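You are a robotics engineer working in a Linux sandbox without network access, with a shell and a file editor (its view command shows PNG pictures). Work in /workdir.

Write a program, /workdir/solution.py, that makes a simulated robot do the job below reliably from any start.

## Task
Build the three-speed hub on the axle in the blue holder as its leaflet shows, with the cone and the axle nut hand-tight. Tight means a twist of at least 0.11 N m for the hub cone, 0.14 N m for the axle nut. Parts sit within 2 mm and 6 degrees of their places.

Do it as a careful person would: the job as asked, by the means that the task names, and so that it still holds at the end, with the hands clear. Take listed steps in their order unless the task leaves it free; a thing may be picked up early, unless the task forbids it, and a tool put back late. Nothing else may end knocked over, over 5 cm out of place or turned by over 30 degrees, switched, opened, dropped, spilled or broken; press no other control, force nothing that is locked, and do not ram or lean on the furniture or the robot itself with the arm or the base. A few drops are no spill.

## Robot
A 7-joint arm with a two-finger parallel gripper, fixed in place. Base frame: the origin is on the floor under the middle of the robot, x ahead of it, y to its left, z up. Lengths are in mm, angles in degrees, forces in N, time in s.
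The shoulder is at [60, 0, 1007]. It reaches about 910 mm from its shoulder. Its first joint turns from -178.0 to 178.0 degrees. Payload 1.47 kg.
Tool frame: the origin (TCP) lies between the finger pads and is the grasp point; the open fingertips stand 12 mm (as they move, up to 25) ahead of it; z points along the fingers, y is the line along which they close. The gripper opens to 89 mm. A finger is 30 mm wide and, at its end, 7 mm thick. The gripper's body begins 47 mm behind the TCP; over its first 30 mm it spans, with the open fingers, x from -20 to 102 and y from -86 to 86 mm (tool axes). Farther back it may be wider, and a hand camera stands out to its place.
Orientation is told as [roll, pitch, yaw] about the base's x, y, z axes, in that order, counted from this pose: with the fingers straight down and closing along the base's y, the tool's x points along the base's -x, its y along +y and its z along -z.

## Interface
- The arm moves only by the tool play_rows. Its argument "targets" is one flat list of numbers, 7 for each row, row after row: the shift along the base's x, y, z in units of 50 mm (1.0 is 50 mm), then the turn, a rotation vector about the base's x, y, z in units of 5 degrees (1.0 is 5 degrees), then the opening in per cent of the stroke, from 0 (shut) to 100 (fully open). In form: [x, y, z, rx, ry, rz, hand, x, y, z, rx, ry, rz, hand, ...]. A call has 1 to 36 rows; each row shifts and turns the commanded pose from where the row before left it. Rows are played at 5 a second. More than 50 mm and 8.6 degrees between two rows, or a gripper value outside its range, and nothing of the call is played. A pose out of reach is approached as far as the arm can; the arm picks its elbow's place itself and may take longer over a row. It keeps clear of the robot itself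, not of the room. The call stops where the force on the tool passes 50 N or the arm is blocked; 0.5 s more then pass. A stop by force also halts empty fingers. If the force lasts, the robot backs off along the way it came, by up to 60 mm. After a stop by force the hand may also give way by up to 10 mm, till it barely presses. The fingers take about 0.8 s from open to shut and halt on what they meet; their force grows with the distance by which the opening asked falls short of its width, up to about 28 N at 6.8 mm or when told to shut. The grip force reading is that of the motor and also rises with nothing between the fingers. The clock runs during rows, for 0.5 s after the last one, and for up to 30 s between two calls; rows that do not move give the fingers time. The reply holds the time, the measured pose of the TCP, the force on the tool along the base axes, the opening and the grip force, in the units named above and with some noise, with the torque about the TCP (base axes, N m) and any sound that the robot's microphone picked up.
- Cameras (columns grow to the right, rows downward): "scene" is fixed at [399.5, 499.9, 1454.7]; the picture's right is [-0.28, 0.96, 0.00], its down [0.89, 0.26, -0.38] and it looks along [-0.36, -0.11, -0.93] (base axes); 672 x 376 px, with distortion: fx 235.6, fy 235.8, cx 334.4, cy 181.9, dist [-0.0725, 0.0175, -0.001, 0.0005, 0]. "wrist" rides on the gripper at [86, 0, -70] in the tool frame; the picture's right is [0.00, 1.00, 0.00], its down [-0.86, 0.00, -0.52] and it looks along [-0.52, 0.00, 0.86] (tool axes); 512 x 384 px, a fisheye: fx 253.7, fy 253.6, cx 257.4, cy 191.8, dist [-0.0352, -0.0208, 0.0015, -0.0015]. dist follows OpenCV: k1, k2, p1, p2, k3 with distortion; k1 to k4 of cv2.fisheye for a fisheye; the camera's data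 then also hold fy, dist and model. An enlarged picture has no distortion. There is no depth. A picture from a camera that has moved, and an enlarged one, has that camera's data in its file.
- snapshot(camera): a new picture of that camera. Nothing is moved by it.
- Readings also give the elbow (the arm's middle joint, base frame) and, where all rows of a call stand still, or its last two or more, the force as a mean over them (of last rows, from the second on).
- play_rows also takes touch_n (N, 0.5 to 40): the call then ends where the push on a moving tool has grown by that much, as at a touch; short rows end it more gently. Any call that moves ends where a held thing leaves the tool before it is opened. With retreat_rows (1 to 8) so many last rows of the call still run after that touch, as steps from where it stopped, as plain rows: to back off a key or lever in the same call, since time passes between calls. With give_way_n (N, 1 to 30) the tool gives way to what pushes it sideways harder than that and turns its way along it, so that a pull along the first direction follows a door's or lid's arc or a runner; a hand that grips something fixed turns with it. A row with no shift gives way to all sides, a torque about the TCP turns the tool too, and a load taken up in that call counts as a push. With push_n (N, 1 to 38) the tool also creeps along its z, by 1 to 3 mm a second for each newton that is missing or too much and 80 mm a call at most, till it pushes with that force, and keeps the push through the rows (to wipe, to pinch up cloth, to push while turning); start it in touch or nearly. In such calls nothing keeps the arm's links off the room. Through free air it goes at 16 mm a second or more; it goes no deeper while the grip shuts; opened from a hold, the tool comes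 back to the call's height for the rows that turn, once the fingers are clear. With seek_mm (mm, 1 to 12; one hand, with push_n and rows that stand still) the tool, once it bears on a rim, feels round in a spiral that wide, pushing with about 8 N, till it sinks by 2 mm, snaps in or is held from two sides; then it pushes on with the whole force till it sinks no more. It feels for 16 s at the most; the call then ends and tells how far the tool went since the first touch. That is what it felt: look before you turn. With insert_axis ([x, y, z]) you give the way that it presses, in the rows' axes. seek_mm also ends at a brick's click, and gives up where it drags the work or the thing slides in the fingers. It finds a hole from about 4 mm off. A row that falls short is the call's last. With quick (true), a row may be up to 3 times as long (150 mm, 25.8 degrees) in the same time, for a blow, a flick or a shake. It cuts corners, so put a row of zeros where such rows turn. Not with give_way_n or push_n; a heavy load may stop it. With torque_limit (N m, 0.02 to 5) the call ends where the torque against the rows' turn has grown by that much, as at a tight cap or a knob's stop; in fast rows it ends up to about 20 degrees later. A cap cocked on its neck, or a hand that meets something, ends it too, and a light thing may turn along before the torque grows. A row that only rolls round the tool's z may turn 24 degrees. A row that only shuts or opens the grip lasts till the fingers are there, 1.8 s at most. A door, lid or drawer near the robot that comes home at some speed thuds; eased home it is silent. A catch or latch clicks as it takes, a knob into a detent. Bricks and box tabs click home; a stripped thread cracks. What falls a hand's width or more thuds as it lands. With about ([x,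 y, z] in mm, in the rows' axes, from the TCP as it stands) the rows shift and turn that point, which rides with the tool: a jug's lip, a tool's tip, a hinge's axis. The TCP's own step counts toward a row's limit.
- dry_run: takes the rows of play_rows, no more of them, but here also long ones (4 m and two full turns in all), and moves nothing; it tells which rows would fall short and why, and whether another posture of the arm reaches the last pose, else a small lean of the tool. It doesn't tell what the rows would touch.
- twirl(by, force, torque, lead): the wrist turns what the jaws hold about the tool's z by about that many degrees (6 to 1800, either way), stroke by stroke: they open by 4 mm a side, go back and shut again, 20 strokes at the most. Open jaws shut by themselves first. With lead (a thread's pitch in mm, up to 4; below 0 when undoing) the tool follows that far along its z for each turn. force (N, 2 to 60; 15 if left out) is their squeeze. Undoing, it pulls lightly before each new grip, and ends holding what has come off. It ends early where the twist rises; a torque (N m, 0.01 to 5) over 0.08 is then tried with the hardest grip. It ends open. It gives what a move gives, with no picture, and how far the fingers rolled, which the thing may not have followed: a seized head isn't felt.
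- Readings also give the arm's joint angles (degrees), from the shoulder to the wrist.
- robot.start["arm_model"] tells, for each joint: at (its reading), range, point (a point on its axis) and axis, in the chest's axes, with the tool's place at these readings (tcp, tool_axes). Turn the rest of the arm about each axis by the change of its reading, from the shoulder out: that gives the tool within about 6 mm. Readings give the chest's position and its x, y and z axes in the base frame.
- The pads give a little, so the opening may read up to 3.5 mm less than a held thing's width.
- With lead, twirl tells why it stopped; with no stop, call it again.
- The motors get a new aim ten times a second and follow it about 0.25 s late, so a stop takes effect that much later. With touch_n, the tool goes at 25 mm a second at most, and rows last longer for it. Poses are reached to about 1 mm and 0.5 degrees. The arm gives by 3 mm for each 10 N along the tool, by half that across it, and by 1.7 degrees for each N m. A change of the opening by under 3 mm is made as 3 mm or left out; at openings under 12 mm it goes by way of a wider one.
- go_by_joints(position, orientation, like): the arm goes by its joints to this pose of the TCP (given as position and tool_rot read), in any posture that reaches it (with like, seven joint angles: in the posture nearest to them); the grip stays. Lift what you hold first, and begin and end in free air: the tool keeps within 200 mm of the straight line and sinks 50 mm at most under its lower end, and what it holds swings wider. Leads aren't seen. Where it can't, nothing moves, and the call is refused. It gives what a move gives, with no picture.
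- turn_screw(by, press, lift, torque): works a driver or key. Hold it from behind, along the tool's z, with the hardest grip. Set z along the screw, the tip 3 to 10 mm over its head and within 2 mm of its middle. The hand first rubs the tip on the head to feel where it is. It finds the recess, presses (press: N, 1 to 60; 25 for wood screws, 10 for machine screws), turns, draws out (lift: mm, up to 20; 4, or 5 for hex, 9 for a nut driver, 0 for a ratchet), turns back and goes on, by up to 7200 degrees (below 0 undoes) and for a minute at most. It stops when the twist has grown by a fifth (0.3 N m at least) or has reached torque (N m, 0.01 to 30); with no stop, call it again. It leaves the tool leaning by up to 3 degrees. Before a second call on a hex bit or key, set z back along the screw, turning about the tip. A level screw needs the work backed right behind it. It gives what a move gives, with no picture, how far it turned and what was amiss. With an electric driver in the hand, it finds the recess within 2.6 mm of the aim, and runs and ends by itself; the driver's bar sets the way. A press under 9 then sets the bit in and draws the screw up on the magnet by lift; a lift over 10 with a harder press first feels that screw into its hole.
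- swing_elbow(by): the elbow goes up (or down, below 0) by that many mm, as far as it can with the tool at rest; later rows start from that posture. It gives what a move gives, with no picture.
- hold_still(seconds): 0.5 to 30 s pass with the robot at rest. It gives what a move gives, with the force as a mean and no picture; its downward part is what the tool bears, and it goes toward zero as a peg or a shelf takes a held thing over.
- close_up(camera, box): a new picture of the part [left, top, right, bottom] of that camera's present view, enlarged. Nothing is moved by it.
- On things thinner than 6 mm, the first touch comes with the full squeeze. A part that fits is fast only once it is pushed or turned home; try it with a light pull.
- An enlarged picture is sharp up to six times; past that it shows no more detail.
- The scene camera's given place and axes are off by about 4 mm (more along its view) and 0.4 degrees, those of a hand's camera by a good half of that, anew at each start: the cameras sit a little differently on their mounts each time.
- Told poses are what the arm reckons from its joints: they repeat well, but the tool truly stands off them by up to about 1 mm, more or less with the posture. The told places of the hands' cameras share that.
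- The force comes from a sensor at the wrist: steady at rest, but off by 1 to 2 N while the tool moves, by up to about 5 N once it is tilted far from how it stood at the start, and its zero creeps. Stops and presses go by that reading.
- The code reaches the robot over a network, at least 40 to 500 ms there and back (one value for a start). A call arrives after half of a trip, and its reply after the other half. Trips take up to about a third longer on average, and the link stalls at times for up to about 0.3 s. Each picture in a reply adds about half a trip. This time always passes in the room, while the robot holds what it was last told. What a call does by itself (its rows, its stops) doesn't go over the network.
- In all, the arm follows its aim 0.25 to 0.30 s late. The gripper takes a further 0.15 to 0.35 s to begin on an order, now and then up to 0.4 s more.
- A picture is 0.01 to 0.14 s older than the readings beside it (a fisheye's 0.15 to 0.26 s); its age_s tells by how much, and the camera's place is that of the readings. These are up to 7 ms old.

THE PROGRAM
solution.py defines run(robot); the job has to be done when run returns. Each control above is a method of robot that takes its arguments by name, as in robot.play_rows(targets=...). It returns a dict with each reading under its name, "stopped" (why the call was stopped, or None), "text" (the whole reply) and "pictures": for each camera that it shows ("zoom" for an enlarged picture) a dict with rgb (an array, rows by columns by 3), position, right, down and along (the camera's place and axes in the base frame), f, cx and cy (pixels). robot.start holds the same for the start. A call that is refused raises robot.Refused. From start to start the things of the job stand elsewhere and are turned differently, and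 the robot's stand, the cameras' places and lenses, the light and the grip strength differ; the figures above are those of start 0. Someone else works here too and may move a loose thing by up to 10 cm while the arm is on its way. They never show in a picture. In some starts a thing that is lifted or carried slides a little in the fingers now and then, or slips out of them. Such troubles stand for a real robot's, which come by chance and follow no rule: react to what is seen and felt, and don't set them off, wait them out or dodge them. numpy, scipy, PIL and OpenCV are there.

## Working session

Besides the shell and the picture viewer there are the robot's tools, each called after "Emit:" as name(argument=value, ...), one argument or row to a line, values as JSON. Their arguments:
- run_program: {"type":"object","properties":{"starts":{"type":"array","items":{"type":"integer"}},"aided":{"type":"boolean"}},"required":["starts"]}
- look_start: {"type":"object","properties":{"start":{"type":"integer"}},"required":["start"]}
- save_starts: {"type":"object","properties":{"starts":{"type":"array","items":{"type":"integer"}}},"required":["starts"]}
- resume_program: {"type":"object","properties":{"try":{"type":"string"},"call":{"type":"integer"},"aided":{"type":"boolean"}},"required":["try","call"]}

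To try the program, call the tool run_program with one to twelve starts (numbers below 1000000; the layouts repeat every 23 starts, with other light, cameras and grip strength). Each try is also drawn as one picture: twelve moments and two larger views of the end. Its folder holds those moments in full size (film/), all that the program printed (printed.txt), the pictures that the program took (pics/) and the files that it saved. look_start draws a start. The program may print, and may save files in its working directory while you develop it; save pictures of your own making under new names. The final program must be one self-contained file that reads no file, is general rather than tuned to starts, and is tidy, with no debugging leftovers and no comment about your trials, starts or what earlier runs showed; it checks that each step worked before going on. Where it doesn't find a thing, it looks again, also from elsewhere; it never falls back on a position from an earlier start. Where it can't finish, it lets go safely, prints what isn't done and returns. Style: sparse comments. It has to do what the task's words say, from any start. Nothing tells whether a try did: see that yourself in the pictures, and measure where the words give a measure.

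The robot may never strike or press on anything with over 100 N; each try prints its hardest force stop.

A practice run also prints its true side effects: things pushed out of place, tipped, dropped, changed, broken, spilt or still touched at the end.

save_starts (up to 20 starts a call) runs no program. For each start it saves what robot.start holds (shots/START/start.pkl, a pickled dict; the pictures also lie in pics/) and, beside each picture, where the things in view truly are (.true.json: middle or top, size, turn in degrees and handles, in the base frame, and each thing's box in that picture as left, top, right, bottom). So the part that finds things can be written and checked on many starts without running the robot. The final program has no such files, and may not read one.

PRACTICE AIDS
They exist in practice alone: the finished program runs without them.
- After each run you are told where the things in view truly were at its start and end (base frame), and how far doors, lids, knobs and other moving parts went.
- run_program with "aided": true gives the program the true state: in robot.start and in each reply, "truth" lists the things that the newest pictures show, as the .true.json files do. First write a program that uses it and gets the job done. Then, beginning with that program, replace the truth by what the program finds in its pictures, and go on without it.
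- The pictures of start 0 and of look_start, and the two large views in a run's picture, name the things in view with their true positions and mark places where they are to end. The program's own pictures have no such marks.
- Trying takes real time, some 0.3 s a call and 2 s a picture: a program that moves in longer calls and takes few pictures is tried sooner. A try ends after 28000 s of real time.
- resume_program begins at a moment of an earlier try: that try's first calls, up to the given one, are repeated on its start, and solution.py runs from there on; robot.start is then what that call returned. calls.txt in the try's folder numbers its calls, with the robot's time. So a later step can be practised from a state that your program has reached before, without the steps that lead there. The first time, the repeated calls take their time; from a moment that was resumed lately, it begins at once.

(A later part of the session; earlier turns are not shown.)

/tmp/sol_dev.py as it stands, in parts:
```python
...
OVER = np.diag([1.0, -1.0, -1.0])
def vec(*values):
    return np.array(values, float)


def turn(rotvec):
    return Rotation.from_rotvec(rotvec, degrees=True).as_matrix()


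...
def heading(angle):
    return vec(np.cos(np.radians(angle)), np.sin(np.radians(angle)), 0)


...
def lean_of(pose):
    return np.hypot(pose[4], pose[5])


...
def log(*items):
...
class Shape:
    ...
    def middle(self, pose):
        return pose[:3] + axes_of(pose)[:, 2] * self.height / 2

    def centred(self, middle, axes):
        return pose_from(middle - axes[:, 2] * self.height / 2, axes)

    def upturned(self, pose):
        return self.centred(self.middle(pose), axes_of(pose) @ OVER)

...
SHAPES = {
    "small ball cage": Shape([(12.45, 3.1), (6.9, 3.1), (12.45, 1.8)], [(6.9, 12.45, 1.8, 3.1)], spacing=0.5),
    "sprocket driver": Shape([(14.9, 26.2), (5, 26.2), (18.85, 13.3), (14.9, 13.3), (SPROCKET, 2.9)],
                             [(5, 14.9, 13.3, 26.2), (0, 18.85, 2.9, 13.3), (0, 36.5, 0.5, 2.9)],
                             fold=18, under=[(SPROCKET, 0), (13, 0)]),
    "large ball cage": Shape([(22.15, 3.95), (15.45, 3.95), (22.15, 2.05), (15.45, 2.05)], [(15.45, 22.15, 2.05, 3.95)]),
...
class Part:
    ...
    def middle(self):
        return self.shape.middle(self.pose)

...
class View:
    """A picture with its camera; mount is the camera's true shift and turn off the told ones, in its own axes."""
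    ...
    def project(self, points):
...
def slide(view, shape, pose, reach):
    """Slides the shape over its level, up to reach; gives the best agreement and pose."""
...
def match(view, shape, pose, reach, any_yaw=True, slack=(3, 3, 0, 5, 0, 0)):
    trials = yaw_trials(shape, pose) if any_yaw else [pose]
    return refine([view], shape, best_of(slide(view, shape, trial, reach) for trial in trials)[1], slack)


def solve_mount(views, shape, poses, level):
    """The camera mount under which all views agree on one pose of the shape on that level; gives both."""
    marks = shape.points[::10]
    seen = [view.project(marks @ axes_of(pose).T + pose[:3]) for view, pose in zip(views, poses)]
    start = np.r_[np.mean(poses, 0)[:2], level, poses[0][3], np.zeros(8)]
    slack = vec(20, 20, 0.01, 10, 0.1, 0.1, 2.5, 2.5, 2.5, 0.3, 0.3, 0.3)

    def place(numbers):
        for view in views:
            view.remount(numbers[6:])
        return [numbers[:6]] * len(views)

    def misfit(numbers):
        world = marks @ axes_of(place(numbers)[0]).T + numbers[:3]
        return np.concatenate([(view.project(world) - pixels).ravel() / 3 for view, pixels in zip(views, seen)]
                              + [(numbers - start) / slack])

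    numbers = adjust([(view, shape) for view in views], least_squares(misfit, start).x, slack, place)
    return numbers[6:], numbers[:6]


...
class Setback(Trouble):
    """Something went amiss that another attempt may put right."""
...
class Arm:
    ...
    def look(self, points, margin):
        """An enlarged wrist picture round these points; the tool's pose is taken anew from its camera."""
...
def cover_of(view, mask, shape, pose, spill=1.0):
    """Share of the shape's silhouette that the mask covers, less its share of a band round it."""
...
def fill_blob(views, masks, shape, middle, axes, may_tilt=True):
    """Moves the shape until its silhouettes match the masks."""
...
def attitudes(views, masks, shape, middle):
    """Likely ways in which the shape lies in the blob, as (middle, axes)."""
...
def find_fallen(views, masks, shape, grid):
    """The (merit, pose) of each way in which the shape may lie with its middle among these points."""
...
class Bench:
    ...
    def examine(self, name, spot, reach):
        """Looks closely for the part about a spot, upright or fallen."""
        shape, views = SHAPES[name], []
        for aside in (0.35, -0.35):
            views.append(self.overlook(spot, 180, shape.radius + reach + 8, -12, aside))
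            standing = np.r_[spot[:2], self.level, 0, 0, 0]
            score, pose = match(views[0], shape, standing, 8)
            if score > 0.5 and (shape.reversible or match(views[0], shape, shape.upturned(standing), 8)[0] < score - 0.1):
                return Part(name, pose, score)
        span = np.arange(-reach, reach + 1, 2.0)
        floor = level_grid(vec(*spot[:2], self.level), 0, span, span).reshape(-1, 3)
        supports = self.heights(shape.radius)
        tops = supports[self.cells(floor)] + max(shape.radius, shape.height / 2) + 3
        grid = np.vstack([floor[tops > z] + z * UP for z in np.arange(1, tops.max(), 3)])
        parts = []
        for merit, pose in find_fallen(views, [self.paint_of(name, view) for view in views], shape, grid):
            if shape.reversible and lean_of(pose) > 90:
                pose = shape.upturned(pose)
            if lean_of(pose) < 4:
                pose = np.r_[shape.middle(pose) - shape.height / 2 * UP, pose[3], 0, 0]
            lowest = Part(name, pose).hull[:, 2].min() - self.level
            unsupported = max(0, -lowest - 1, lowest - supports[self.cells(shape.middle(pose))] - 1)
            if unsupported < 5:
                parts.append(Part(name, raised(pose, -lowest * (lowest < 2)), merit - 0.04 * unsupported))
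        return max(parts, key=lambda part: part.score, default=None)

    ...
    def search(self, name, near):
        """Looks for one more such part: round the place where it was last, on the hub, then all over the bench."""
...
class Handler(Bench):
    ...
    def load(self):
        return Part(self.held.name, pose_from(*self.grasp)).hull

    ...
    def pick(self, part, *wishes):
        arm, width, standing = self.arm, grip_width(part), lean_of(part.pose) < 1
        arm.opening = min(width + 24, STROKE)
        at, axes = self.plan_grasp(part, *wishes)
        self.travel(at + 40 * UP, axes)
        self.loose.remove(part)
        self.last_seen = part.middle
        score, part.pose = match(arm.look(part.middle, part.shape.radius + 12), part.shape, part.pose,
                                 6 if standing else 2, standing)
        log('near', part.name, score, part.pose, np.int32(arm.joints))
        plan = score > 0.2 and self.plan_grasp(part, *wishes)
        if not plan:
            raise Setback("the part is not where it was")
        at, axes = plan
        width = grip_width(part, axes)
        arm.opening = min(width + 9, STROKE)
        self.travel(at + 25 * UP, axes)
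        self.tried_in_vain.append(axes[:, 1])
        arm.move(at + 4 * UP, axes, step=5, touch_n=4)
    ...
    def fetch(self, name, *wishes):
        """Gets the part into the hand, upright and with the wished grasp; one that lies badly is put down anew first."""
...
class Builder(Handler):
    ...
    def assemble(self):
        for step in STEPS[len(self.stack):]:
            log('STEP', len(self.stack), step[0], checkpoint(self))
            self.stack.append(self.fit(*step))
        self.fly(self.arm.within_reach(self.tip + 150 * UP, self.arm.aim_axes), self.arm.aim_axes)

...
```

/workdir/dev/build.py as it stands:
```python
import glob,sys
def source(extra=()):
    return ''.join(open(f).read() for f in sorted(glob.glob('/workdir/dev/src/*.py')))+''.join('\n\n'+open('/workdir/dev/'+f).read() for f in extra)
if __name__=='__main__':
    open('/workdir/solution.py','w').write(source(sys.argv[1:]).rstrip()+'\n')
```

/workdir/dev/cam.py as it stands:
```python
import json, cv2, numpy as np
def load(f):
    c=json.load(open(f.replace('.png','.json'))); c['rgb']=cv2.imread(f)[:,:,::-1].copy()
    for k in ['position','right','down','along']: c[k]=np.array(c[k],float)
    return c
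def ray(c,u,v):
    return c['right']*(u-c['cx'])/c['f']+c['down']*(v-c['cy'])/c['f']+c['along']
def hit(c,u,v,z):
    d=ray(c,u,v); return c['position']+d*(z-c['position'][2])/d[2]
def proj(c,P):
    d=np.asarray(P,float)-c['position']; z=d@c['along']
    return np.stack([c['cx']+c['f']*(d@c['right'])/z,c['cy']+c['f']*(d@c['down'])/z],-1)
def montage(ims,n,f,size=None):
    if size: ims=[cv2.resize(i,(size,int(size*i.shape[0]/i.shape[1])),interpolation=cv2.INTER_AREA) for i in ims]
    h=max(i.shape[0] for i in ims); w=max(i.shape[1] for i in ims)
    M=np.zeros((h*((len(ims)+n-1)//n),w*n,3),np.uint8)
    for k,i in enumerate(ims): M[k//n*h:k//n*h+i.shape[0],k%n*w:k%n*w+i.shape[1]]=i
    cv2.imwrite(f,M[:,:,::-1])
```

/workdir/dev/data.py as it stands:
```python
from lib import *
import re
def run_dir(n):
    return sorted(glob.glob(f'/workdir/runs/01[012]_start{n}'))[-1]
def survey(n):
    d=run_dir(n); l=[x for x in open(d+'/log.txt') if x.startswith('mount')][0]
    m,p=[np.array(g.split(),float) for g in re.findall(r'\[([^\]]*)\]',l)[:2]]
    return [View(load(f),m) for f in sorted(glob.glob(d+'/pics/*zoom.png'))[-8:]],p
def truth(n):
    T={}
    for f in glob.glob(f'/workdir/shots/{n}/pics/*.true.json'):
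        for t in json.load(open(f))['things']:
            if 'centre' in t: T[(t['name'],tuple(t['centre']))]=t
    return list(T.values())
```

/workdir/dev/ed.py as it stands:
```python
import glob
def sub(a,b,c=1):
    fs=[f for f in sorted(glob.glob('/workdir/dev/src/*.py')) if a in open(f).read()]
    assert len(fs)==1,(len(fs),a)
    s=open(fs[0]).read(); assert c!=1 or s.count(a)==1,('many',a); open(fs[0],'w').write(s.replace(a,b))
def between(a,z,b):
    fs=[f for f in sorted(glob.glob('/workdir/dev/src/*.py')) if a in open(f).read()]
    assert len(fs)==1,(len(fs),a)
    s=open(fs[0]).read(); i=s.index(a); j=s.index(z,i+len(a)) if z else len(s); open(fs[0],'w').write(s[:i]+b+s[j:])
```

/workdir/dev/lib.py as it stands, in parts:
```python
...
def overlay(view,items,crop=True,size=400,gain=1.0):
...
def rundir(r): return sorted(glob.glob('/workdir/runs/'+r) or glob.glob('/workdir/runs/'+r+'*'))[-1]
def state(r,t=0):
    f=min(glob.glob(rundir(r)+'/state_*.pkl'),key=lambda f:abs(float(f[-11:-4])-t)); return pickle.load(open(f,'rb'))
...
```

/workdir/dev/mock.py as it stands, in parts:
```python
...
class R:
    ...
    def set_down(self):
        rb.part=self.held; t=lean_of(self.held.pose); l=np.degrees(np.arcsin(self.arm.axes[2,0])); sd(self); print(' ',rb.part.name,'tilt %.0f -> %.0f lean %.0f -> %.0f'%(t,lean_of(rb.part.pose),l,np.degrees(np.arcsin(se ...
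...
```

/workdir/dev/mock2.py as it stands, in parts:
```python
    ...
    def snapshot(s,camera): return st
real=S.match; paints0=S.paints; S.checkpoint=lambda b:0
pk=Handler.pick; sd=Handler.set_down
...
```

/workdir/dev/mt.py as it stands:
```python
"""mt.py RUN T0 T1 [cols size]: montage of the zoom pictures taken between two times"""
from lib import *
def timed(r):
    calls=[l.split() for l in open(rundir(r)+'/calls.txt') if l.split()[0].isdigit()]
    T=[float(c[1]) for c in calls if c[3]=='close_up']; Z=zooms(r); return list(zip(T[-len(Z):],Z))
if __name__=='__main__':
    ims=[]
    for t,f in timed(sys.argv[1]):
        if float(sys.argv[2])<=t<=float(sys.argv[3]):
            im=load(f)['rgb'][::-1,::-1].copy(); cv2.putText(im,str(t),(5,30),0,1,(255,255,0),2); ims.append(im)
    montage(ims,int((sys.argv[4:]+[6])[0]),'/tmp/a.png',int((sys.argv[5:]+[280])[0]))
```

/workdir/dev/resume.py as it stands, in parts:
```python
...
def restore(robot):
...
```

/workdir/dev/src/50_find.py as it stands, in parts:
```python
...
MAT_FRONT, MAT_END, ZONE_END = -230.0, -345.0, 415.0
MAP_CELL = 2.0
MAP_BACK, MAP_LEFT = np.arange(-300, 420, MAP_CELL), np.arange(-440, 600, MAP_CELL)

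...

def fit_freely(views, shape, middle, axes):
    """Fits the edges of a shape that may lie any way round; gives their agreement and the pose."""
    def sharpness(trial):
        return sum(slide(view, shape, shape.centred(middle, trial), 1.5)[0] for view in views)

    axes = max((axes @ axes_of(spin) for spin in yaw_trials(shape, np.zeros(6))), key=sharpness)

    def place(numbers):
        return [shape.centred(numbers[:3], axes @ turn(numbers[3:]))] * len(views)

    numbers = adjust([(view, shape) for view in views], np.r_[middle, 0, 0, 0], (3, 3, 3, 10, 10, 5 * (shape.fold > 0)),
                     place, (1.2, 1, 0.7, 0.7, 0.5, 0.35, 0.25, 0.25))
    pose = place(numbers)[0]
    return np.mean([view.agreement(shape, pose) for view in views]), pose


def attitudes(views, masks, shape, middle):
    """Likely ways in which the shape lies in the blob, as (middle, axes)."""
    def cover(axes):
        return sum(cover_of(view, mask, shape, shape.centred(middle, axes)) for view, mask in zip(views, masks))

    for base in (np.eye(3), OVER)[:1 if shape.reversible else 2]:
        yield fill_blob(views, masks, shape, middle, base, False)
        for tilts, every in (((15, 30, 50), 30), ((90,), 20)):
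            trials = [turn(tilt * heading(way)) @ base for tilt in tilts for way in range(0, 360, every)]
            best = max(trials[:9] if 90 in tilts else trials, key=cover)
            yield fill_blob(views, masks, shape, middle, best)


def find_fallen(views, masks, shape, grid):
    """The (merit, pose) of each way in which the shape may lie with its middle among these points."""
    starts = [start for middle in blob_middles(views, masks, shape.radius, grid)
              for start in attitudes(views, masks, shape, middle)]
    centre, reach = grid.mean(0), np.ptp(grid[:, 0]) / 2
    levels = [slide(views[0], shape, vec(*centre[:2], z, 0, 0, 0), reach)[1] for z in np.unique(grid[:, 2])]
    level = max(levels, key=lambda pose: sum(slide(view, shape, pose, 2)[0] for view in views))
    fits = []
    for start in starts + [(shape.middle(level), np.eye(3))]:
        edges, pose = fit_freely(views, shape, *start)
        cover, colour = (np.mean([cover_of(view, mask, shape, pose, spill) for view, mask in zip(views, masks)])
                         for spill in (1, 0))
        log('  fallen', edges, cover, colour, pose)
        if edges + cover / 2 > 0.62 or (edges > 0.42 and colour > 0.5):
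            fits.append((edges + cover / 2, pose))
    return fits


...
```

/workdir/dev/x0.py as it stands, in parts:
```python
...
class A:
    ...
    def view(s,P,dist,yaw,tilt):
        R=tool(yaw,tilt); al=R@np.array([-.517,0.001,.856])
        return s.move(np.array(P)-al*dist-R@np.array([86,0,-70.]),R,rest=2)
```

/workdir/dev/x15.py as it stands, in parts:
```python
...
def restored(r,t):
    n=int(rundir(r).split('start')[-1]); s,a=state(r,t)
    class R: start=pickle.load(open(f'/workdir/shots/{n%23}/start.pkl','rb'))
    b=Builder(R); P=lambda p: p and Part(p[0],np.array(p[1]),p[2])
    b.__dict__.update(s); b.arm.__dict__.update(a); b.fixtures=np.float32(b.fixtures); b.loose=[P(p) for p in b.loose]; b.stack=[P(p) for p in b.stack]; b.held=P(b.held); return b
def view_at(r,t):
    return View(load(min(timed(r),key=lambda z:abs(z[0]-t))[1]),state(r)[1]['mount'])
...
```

View /tmp/a.png

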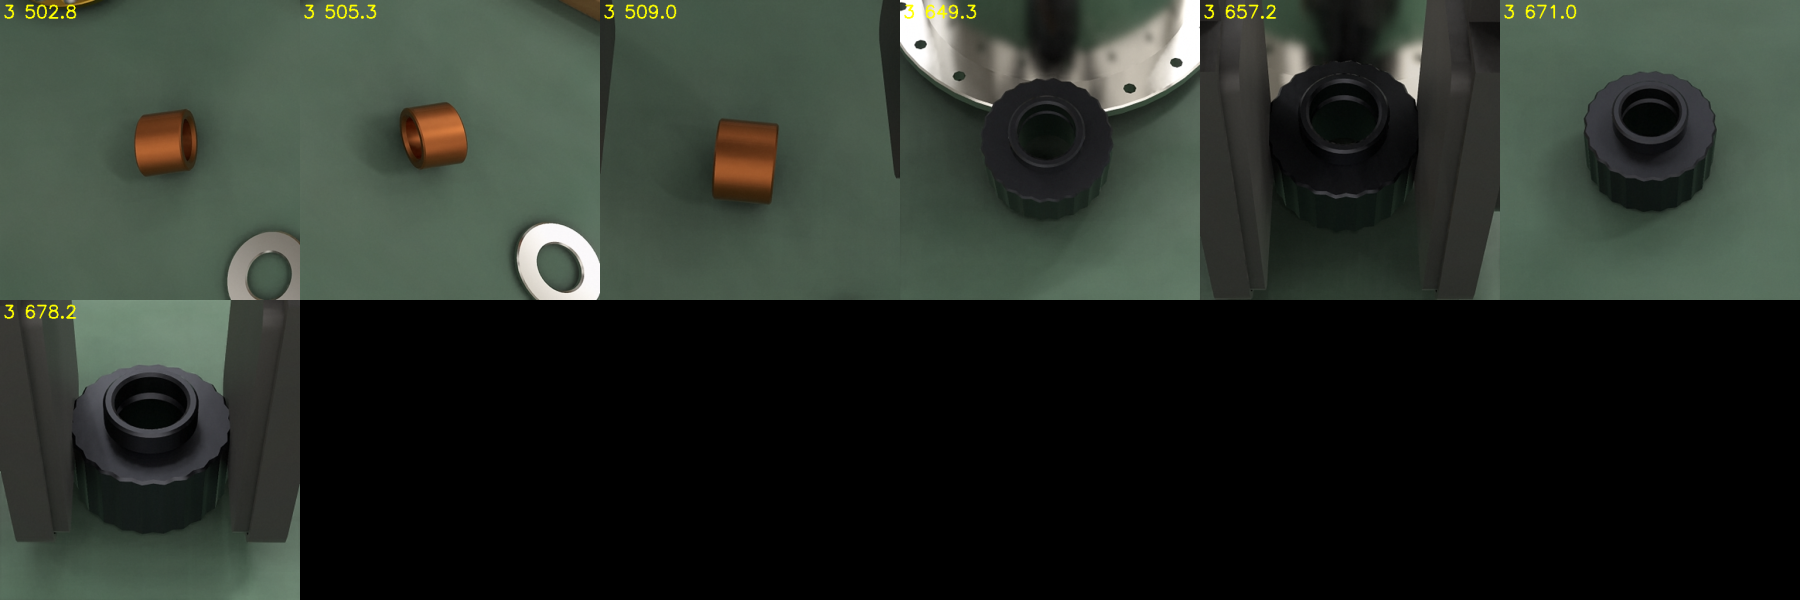

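```bash
cd /workdir/dev; cat > x18.py <<'EOF'
"""replays examine() on the saved view pairs of the drop tests"""
from x15 import *
import re, sol_dev as S
def cases(runs):
    for r in runs:
        T=timed(r); mount=state(r)[1]['mount']; V=[(t,View(load(f),mount)) for t,f in T]; name=None; t0=0; k=0
        for l in open(rundir(r)+'/log.txt'):
            m=re.search(r't=([\d.]+)$',l.strip())
            if m: t0=float(m[1])
            if l.startswith('STEP'): name=re.match(r'STEP (?:\d+ )?([a-z ]+?) (\d|t=)',l)[1]
            if l.startswith('examine ['):
                g=re.findall(r'\[(.*?)\]',l); spot=np.array(g[0].split(),float); old=np.array(g[1].split(),float) if len(g)>1 else None
                for i,(t,v) in enumerate(V):
                    near=lambda v: np.linalg.norm(v.project(spot)-256)<12 and abs((v.eye-spot)@v.axes[:,0])>45
                    if i>=k and t>t0 and near(v):
                        two=i+1<len(V) and near(V[i+1][1]); k=i+1+two
                        if two: yield r,t0,t,name,spot,old,[v,V[i+1][1]]
                        break
if __name__=='__main__':
    ims=[]; t00=time.time()
    for r,t0,t,name,spot,old,views in cases(sys.argv[1:]):
        b=restored(r,t0); it=iter(views); b.overlook=lambda *a:next(it); p=b.examine(name,spot,16)
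        if p or old is not None:
            print(r,t,name,'old',old is not None and round(lean_of(old)),'new',p and (round(lean_of(p.pose)),round(p.score,2)))
            ims.append(overlay(views[0],[(p.shape,p.pose)] if p else [],size=300))
    print(time.time()-t00); montage(ims,6,'/tmp/a.png',300)
EOF
cat > /tmp/e6.py <<'EOF'
import sys; sys.path.insert(0,'/workdir/dev')
from ed import *
between('''def attitudes(''','''def find_fallen(''','''def attitudes(views, masks, shape, middle):
    """Likely ways in which the shape lies in the blob, as (middle, axes): on an end, propped up or on its side."""
    def cover(axes):
        return sum(cover_of(view, mask, shape, shape.centred(middle, axes)) for view, mask in zip(views, masks))

    for base in (np.eye(3), OVER)[:1 if shape.reversible else 2]:
        yield fill_blob(views, masks, shape, middle, base, False)
        propped = [turn(tilt * heading(way)) @ base for tilt in (15, 30, 50) for way in range(0, 360, 30)]
        yield fill_blob(views, masks, shape, middle, max(propped, key=cover))
        yield sharpest(views, shape, middle, [turn(tilt * heading(way)) @ base for tilt, way in NEARLY_LEVEL])
    ways = range(0, 180 if shape.reversible else 360, 10)
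    yield sharpest(views, shape, middle, [turn(90 * heading(way)) for way in ways])


''')
sub('''def fit_freely(''','''def sharpest(views, shape, middle, trials):
    """The trial axes under which the views show the most edges near that middle, and where the views then put it."""
    slid = [[slide(view, shape, shape.centred(middle, axes), 5) for view in views] for axes in trials]
    best = np.argmax([sum(score for score, _ in results) for results in slid])
    rays = [shape.middle(pose) - view.eye for view, (_, pose) in zip(views, slid[best])]
    across = [np.eye(3) - np.outer(ray, ray) / (ray @ ray) for ray in rays]
    return np.linalg.solve(sum(across), sum(a @ view.eye for a, view in zip(across, views))), trials[best]


def fit_freely(''')
sub('''MAP_CELL = 2.0
''','''NEARLY_LEVEL = [(0, 0)] + [(10, way) for way in range(0, 360, 45)]
MAP_CELL = 2.0
''')
EOF
python3 /tmp/e6.py; python3 x18.py 042_start3 042_start4 042_start8 042_start12 039_start1 039_start10 037_start8 037_start10
```

```text
6.0703113079071045Traceback (most recent call last):
  File "/workdir/dev/x18.py", line 26, in <module>
    print(time.time()-t00); montage(ims,6,'/tmp/a.png',300)
                            ~~~~~~~^^^^^^^^^^^^^^^^^^^^^^^^
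  File "/workdir/dev/cam.py", line 15, in montage
    h=max(i.shape[0] for i in ims); w=max(i.shape[1] for i in ims)
ValueError: max() iterable argument is empty
```

View /tmp/a.png

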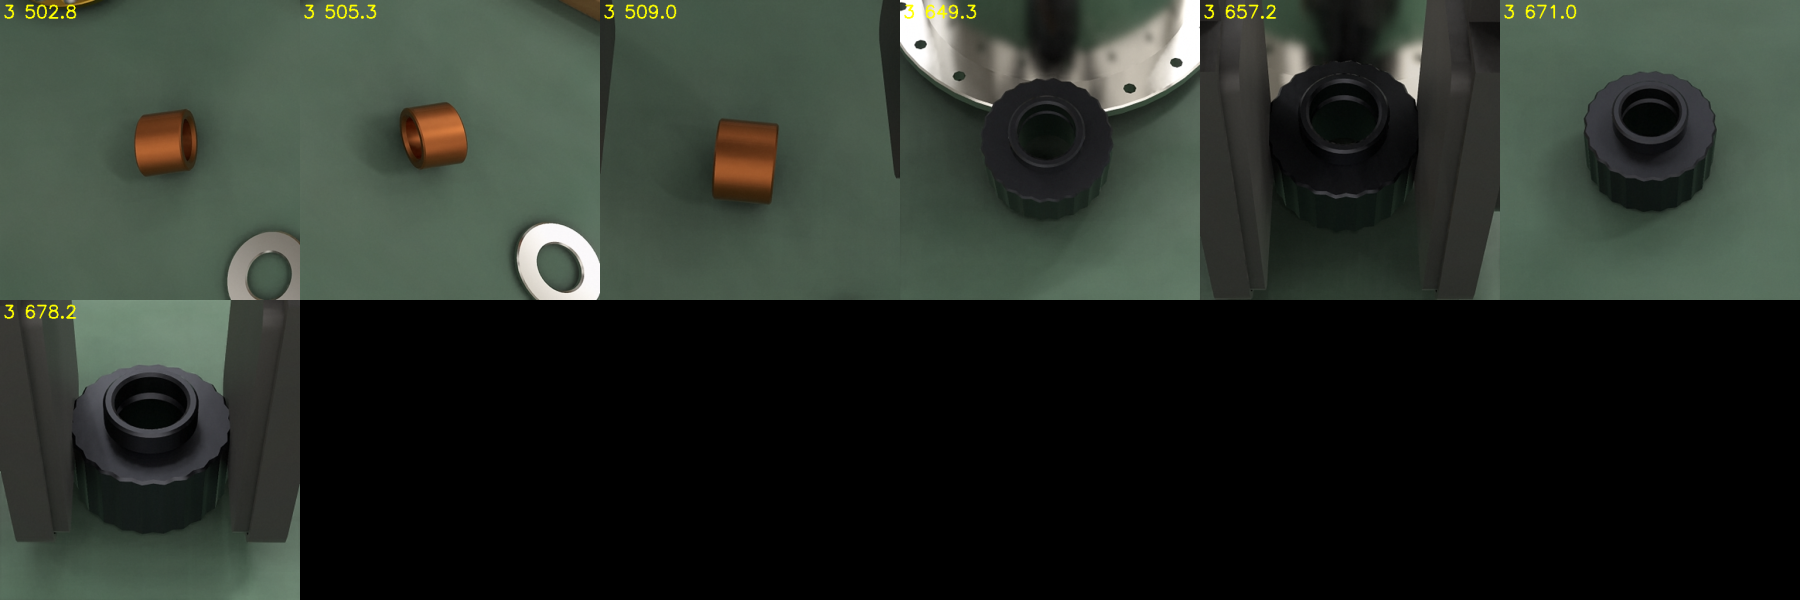

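```bash
cd /workdir/dev; python3 - <<'EOF'
from x15 import *
for t in (502.8,505.3):
    v=view_at('042_start3',t); s=vec(518,280,751); print(v.rgb.shape,v.project(s),(v.eye-s)@v.axes)
EOF
grep -n "def overlay" -A8 lib.py
```

```text
(512, 512, 3) [236.13 282.01] [ -63.83   47.41 -170.88]
(512, 512, 3) [285.48 286.65] [  62.33   48.25 -170.6 ]
10:def overlay(view,items,crop=True,size=400,gain=1.0):
11-    P=[view.outline(s,p)[1] for s,p in items]; A=np.vstack(P)
12-    if crop and len(A):
13-        c=(A.min(0)+A.max(0))/2; h=(A.max(0)-A.min(0)).max()/2*1.12+4
14-    else: c=np.array(view.rgb.shape[1::-1])/2; h=c[0]
15-    k=size/(2*h); M=np.array([[k,0,size/2-k*c[0]],[0,k,size/2-k*c[1]]])
16-    im=cv2.warpAffine((255*(view.rgb/255.)**(1/gain)).astype('u1'),M,(size,size),flags=cv2.INTER_CUBIC)
17-    for px,col in zip(P,[(255,0,0),(0,255,255),(255,255,0),(255,0,255)]*20):
18-        for u,v in px@M[:,:2].T+M[:,2]: cv2.circle(im,(int(u*16),int(v*16)),10,col,-1,cv2.LINE_AA,4)
```

```bash
cd /workdir/dev; sed -i 's/np.linalg.norm(v.project(spot)-256)<12 and abs((v.eye-spot)@v.axes\[:,0\])>45/np.linalg.norm(v.project(spot)-256)<60 and abs(abs((v.eye-spot)@v.axes[:,0])\/np.linalg.norm(v.eye-spot)-.33)<.02/' x18.py; python3 x18.py 042_start3 042_start4 042_start8 042_start12 039_start1 039_start10 037_start8 037_start10 037_start1 037_start4
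```

```text
042_start3 187.1 hub cone old 179 new (177, np.float64(0.89))
042_start3 223.0 hub cone old 179 new (179, np.float64(0.98))
042_start3 257.0 hub cone old 96 new (92, np.float64(0.74))
042_start3 502.8 clutch sleeve old 66 new (90, np.float64(0.89))
042_start3 538.9 clutch sleeve old 78 new (90, np.float64(0.89))
042_start3 561.2 clutch sleeve old 67 new (89, np.float64(0.94))
042_start3 583.4 clutch sleeve old 67 new (90, np.float64(0.91))
042_start3 631.7 hub cone old 8 new (168, np.float64(0.87))
042_start4 277.5 planet gear old 90 new (90, np.float64(0.83))
042_start8 453.0 clutch sleeve old 70 new (90, np.float64(1.03))
042_start8 489.9 clutch sleeve old 88 new (89, np.float64(1.01))
042_start8 581.3 hub cone old 89 new (89, np.float64(0.98))
042_start12 181.4 hub cone old 89 new (89, np.float64(0.91))
039_start1 546.6 hub cone old 89 new (89, np.float64(0.95))
039_start10 424.1 clutch sleeve old 87 new (87, np.float64(0.8))
037_start1 416.5 sliding clutch old False new (4, np.float64(0.87))
037_start1 677.1 clutch sleeve old 90 new (89, np.float64(0.95))
40.03617787361145
```

View /tmp/a.png

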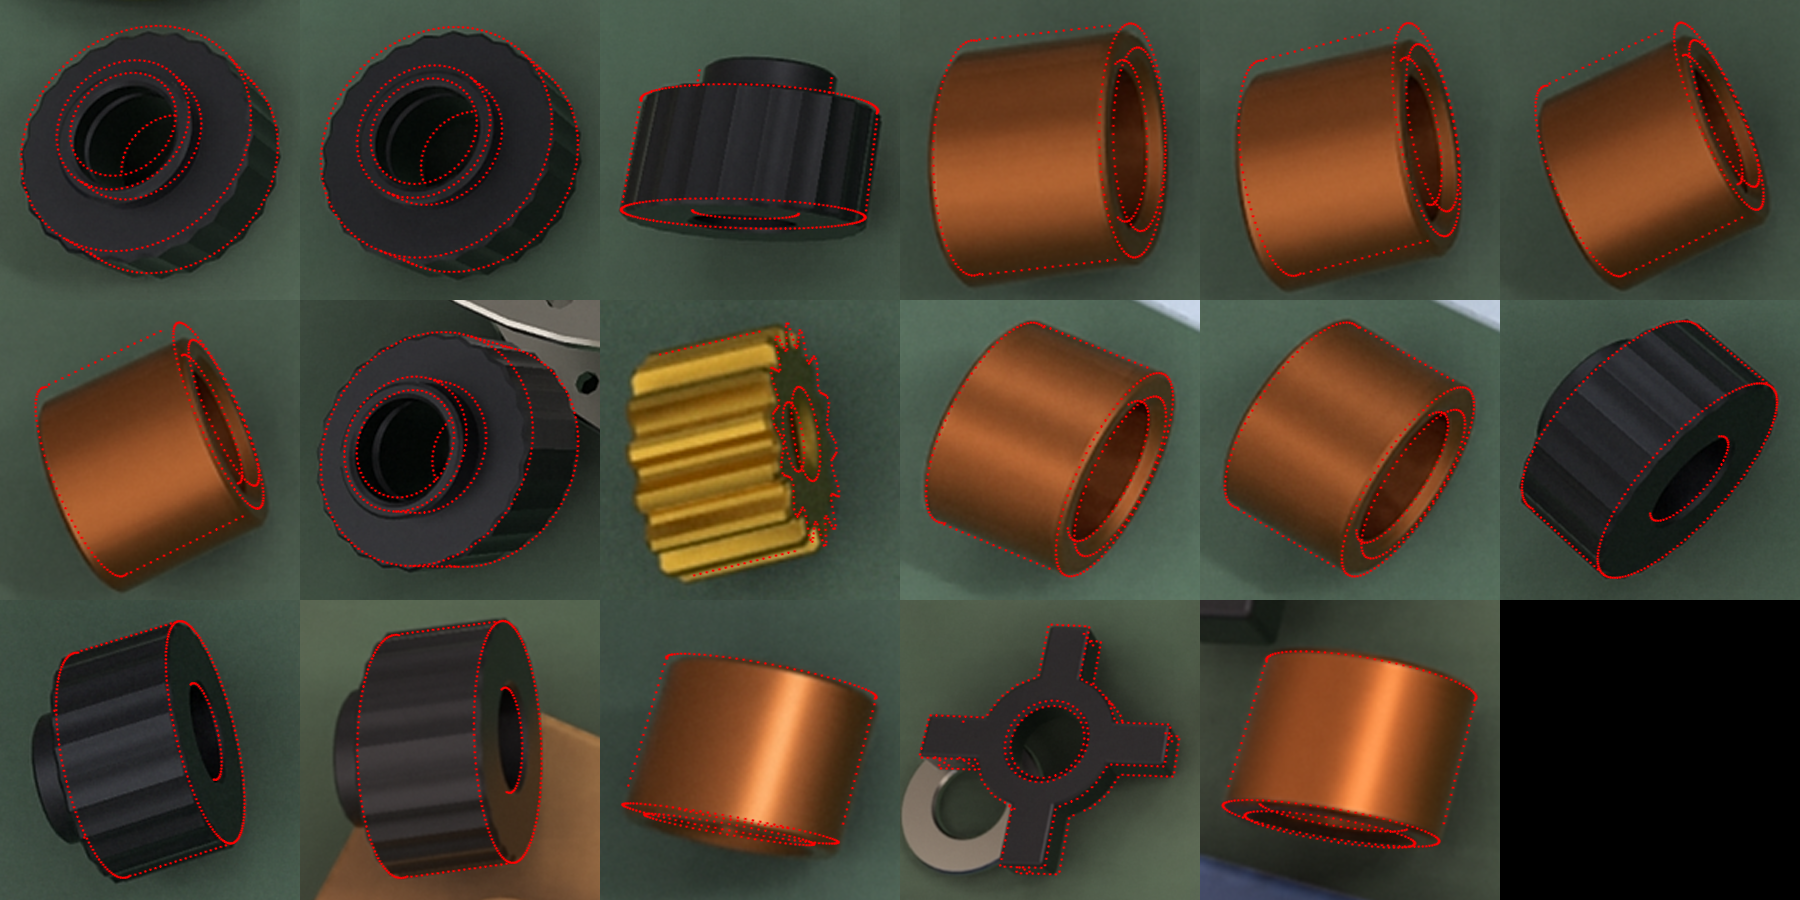

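```bash
cd /workdir/dev
cat > x19.py <<'EOF'
from x15 import *
import re
res={}
for r in [os.path.basename(d) for d in sorted(glob.glob('/workdir/runs/036*'))]+['042_start3']:
    mount=state(r)[1]['mount']; T=timed(r); L=open(rundir(r)+'/log.txt').read().split('\n')
    for i,l in enumerate(L):
        m=re.match(r'near (.*?) ([\d.]+) \[(.*?)\]',l)
        if m and not SHAPES[m[1]].reversible and L[i+2].startswith('shut'):
            t=float(L[i+2].split()[-1]); f=[f for tt,f in T if tt<t-1][-1]; v=View(load(f),mount); p=np.array(m[3].split(),float); sh=SHAPES[m[1]]
            if lean_of(p)<1: res.setdefault(m[1],[]).append('%.2f'%(match(v,sh,p,3)[0]-match(v,sh,sh.upturned(p),6)[0]))
for k,v in res.items(): print(k,*sorted(v,key=float))
EOF
python3 x19.py
```

```text
sprocket driver 0.47 0.48 0.49 0.49 0.52 0.52 0.53 0.53 0.54 0.54 0.55 0.56 0.58
ball ring 0.32 0.35 0.36 0.36 0.36 0.37 0.37 0.39 0.40 0.41
planet carrier 0.27 0.30 0.31 0.31 0.33 0.34 0.35 0.36 0.36 0.36 0.37 0.39 0.40 0.40 0.41
carrier cover 0.21 0.25 0.28 0.28 0.29 0.31 0.31 0.31 0.33 0.34 0.34 0.35
hub shell 0.22 0.23 0.26 0.27 0.28 0.31 0.32 0.32 0.33 0.35 0.36 0.36 0.44
hub cone -0.09 0.24 0.32 0.36 0.37 0.37 0.38 0.39 0.39 0.41 0.41 0.42 0.43 0.43 0.44 0.44
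```

```bash
cd /workdir/dev; cat > /tmp/e7.py <<'EOF'
import sys; sys.path.insert(0,'/workdir/dev')
from ed import *
between('''        score, part.pose = match(arm.look(part.middle, part.shape.radius + 12)''','''        plan = score > 0.2''','''        view = arm.look(part.middle, part.shape.radius + 12)
        score, part.pose = match(view, part.shape, part.pose, 6 if standing else 3, standing)
        log('near', part.name, score, part.pose, np.int32(arm.joints))
        if standing and score > 0.2 and not right_way_up(view, part.shape, part.pose, score):
            raise Setback("the part lies upside down")
''')
sub("if score > 0.5 and (shape.reversible or match(views[0], shape, shape.upturned(standing), 8)[0] < score - 0.1):","if score > 0.5 and right_way_up(views[0], shape, pose, score):")
sub('''def solve_mount(''','''def right_way_up(view, shape, pose, score):
    return shape.reversible or match(view, shape, shape.upturned(pose), 6)[0] < score - 0.1


def solve_mount(''')
EOF
python3 /tmp/e7.py
cat > t_washers.py <<'EOF'
def run(robot):
    b = restore(robot); b.tips = []
    for name in ("thrust washer", "lock washer", "small ball cage"):
        b.last_seen = None; b.fetch(name, [0]); b.set_down()
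    b.assemble(); print('done')
EOF
grep "STEP 13" ../runs/036_start28/log.txt; python3 build.py; python3 mock.py 036_start24 2>&1 | tail -2
```

```text
STEP 13 thrust washer t=644.3
    raise Trouble(f"the {name} was not found")
sol_dev.Trouble: the sprocket driver was not found
```

```bash
cd /workdir/dev; sed -i 's/S.checkpoint=lambda b:0/S.checkpoint=lambda b:0; S.right_way_up=lambda *a:True/' mock.py mock2.py; python3 mock.py 036_start24 2>&1 | tail -1; python3 resume.py 036_start28 644.3 t_washers.py
```

```text
ok 340 calls 701 s sim 17 s cpu
036_start28 ['293', '644.3', 's', 'play_rows'] 644.3
```

```bash
cd /workdir/dev; tail -6 ../solution.py
```

```text
def run(robot):
    b = restore(robot); b.tips = []
    for name in ("thrust washer", "lock washer", "small ball cage"):
        b.last_seen = None; b.fetch(name, [0]); b.set_down()
    b.assemble(); print('done')
```

Emit:
resume_program(
  try="036_start28",
  call=293,
)

```text
start 28: the program crashed; ended at 746 s after 53 calls; force stops 0; side effects: none; picture: runs/043_start28/film.png
truly, at the start (base frame, mm): small ball cage middle [419.0, 460.0, 761.0], turned -84.0 degrees; sprocket driver middle [537.0, 410.0, 753.0], turned 12.0 degrees; large ball cage middle [468.0, 58.0, 743.0], turned -73.0 degrees; ball ring middle [665.0, 100.0, 747.0], turned 16.0 degrees; sliding clutch middle [608.0, 275.0, 744.0], turned 41.0 degrees; planet carrier middle [770.0, 484.0, 751.0], turned 178.0 degrees; planet gear middle [397.0, 1.0, 744.0], turned 118.0 degrees; gear ring middle [559.0, -71.0, 746.0], turned 71.0 degrees; carrier cover middle [393.0, 116.0, 745.0], turned -51.0 degrees; hub shell middle [669.0, -46.0, 774.0], turned -70.0 degrees; hub cone middle [484.0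, 139.0, 747.0], turned 109.0 degrees; axle nut middle [525.0, 94.0, 744.0], turned -155.0 degrees
truly, at the end (base frame, mm): sprocket driver middle [590.0, 185.0, 795.0], turned -7.0 degrees; ball ring middle [590.0, 184.0, 799.0], turned 36.0 degrees; planet carrier middle [590.0, 185.0, 838.0], turned 174.0 degrees; planet gear middle [577.0, 179.0, 838.0], turned -22.0 degrees; planet gear middle [592.0, 200.0, 838.0], turned 165.0 degrees; gear ring middle [590.0, 185.0, 836.0], turned 99.0 degrees; carrier cover middle [590.0, 185.0, 848.0], turned -65.0 degrees; thrust washer middle [545.0, 152.0, 741.0], turned -163.0 degrees; hub shell middle [669.0, -46.0, 774.0], turned -70.0 degrees; small ball cage middle [513.0, 481.0, 742.0], turned -97.0 degrees; lock washer middle [401.0, 240.0, 741.0], turned -110.0 degrees; hub cone middle [484.0, 139.0, 747.0], turned 109.0 degrees; axle nut middle [525.0, 94.0, 744.0], turned -155.0 degrees; long peg board middle [426.0, 392.0, 751.0], turned -84.0 degrees; hub leaflet middle [834.0, 167.0, 873.0], turned -91.0 degrees
thrust washer: the part slipped from the fingers
Traceback (most recent call last):
  File "solution.py", line 1821, in run
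    b.assemble(); print('done')
    ~~~~~~~~~~^^
  File "solution.py", line 1779, in assemble
    self.stack.append(self.fit(*step))
                      ~~~~~~~~^^^^^^^
  File "solution.py", line 1736, in fit
    self.fetch(name, *(([38], 60) if name in LED_DOWN else ([0],)))
    ~~~~~~~~~~^^^^^^^^^^^^^^^^^^^^^^^^^^^^^^^^^^^^^^^^^^^^^^^^^^^^^
  File "solution.py", line 1472, in fetch
    self.pick(part if self.plan_grasp(part, ANY_LEAN) else self.in_the_way_of(part), ANY_LEAN)
                                                           ~~~~~~~~~~~~~~~~~~^^^^^^
  File "solution.py", line 1458, in in_the_way_of
    raise Trouble(f"the hand cannot get at the {part.name}")
<run_path>.Trouble: the hand cannot get at the thrust washer
```

```bash
cd /workdir/dev; ls; wc -l src/*.py; cat build.py
```

```text
build.py
cal.py
cam.py
data.py
dims.py
dims2.py
ed.py
kin.py
lg.sh
lib.py
m.py
m2.sh
mc.py
mm.py
mock.py
mock2.py
mt.py
resume.py
seg.sh
sm.sh
src
t_a.py
t_b.py
t_cal.py
t_coax.py
t_drop.py
t_drop2.py
t_flat.py
t_one.py
t_survey.py
t_tw.py
t_tw2.py
t_undo.py
t_washers.py
x0.py
x1.py
x10.py
x11.py
x12.py
x13.py
x14.py
x15.py
x16.py
x17.py
x18.py
x19.py
x2.py
x3.py
x4.py
x5.py
x6.py
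x7.py
x8.py
x9.py
   63 src/00_head.py
   28 src/05_log.py
   96 src/10_shape.py
  127 src/20_parts.py
  214 src/30_vision.py
  211 src/40_arm.py
  235 src/50_find.py
  265 src/70_bench.py
  237 src/80_hand.py
  320 src/90_build.py
 1796 total
import glob,sys
def source(extra=()):
    return ''.join(open(f).read() for f in sorted(glob.glob('/workdir/dev/src/*.py')))+''.join('\n\n'+open('/workdir/dev/'+f).read() for f in extra)
if __name__=='__main__':
    open('/workdir/solution.py','w').write(source(sys.argv[1:]).rstrip()+'\n')
```

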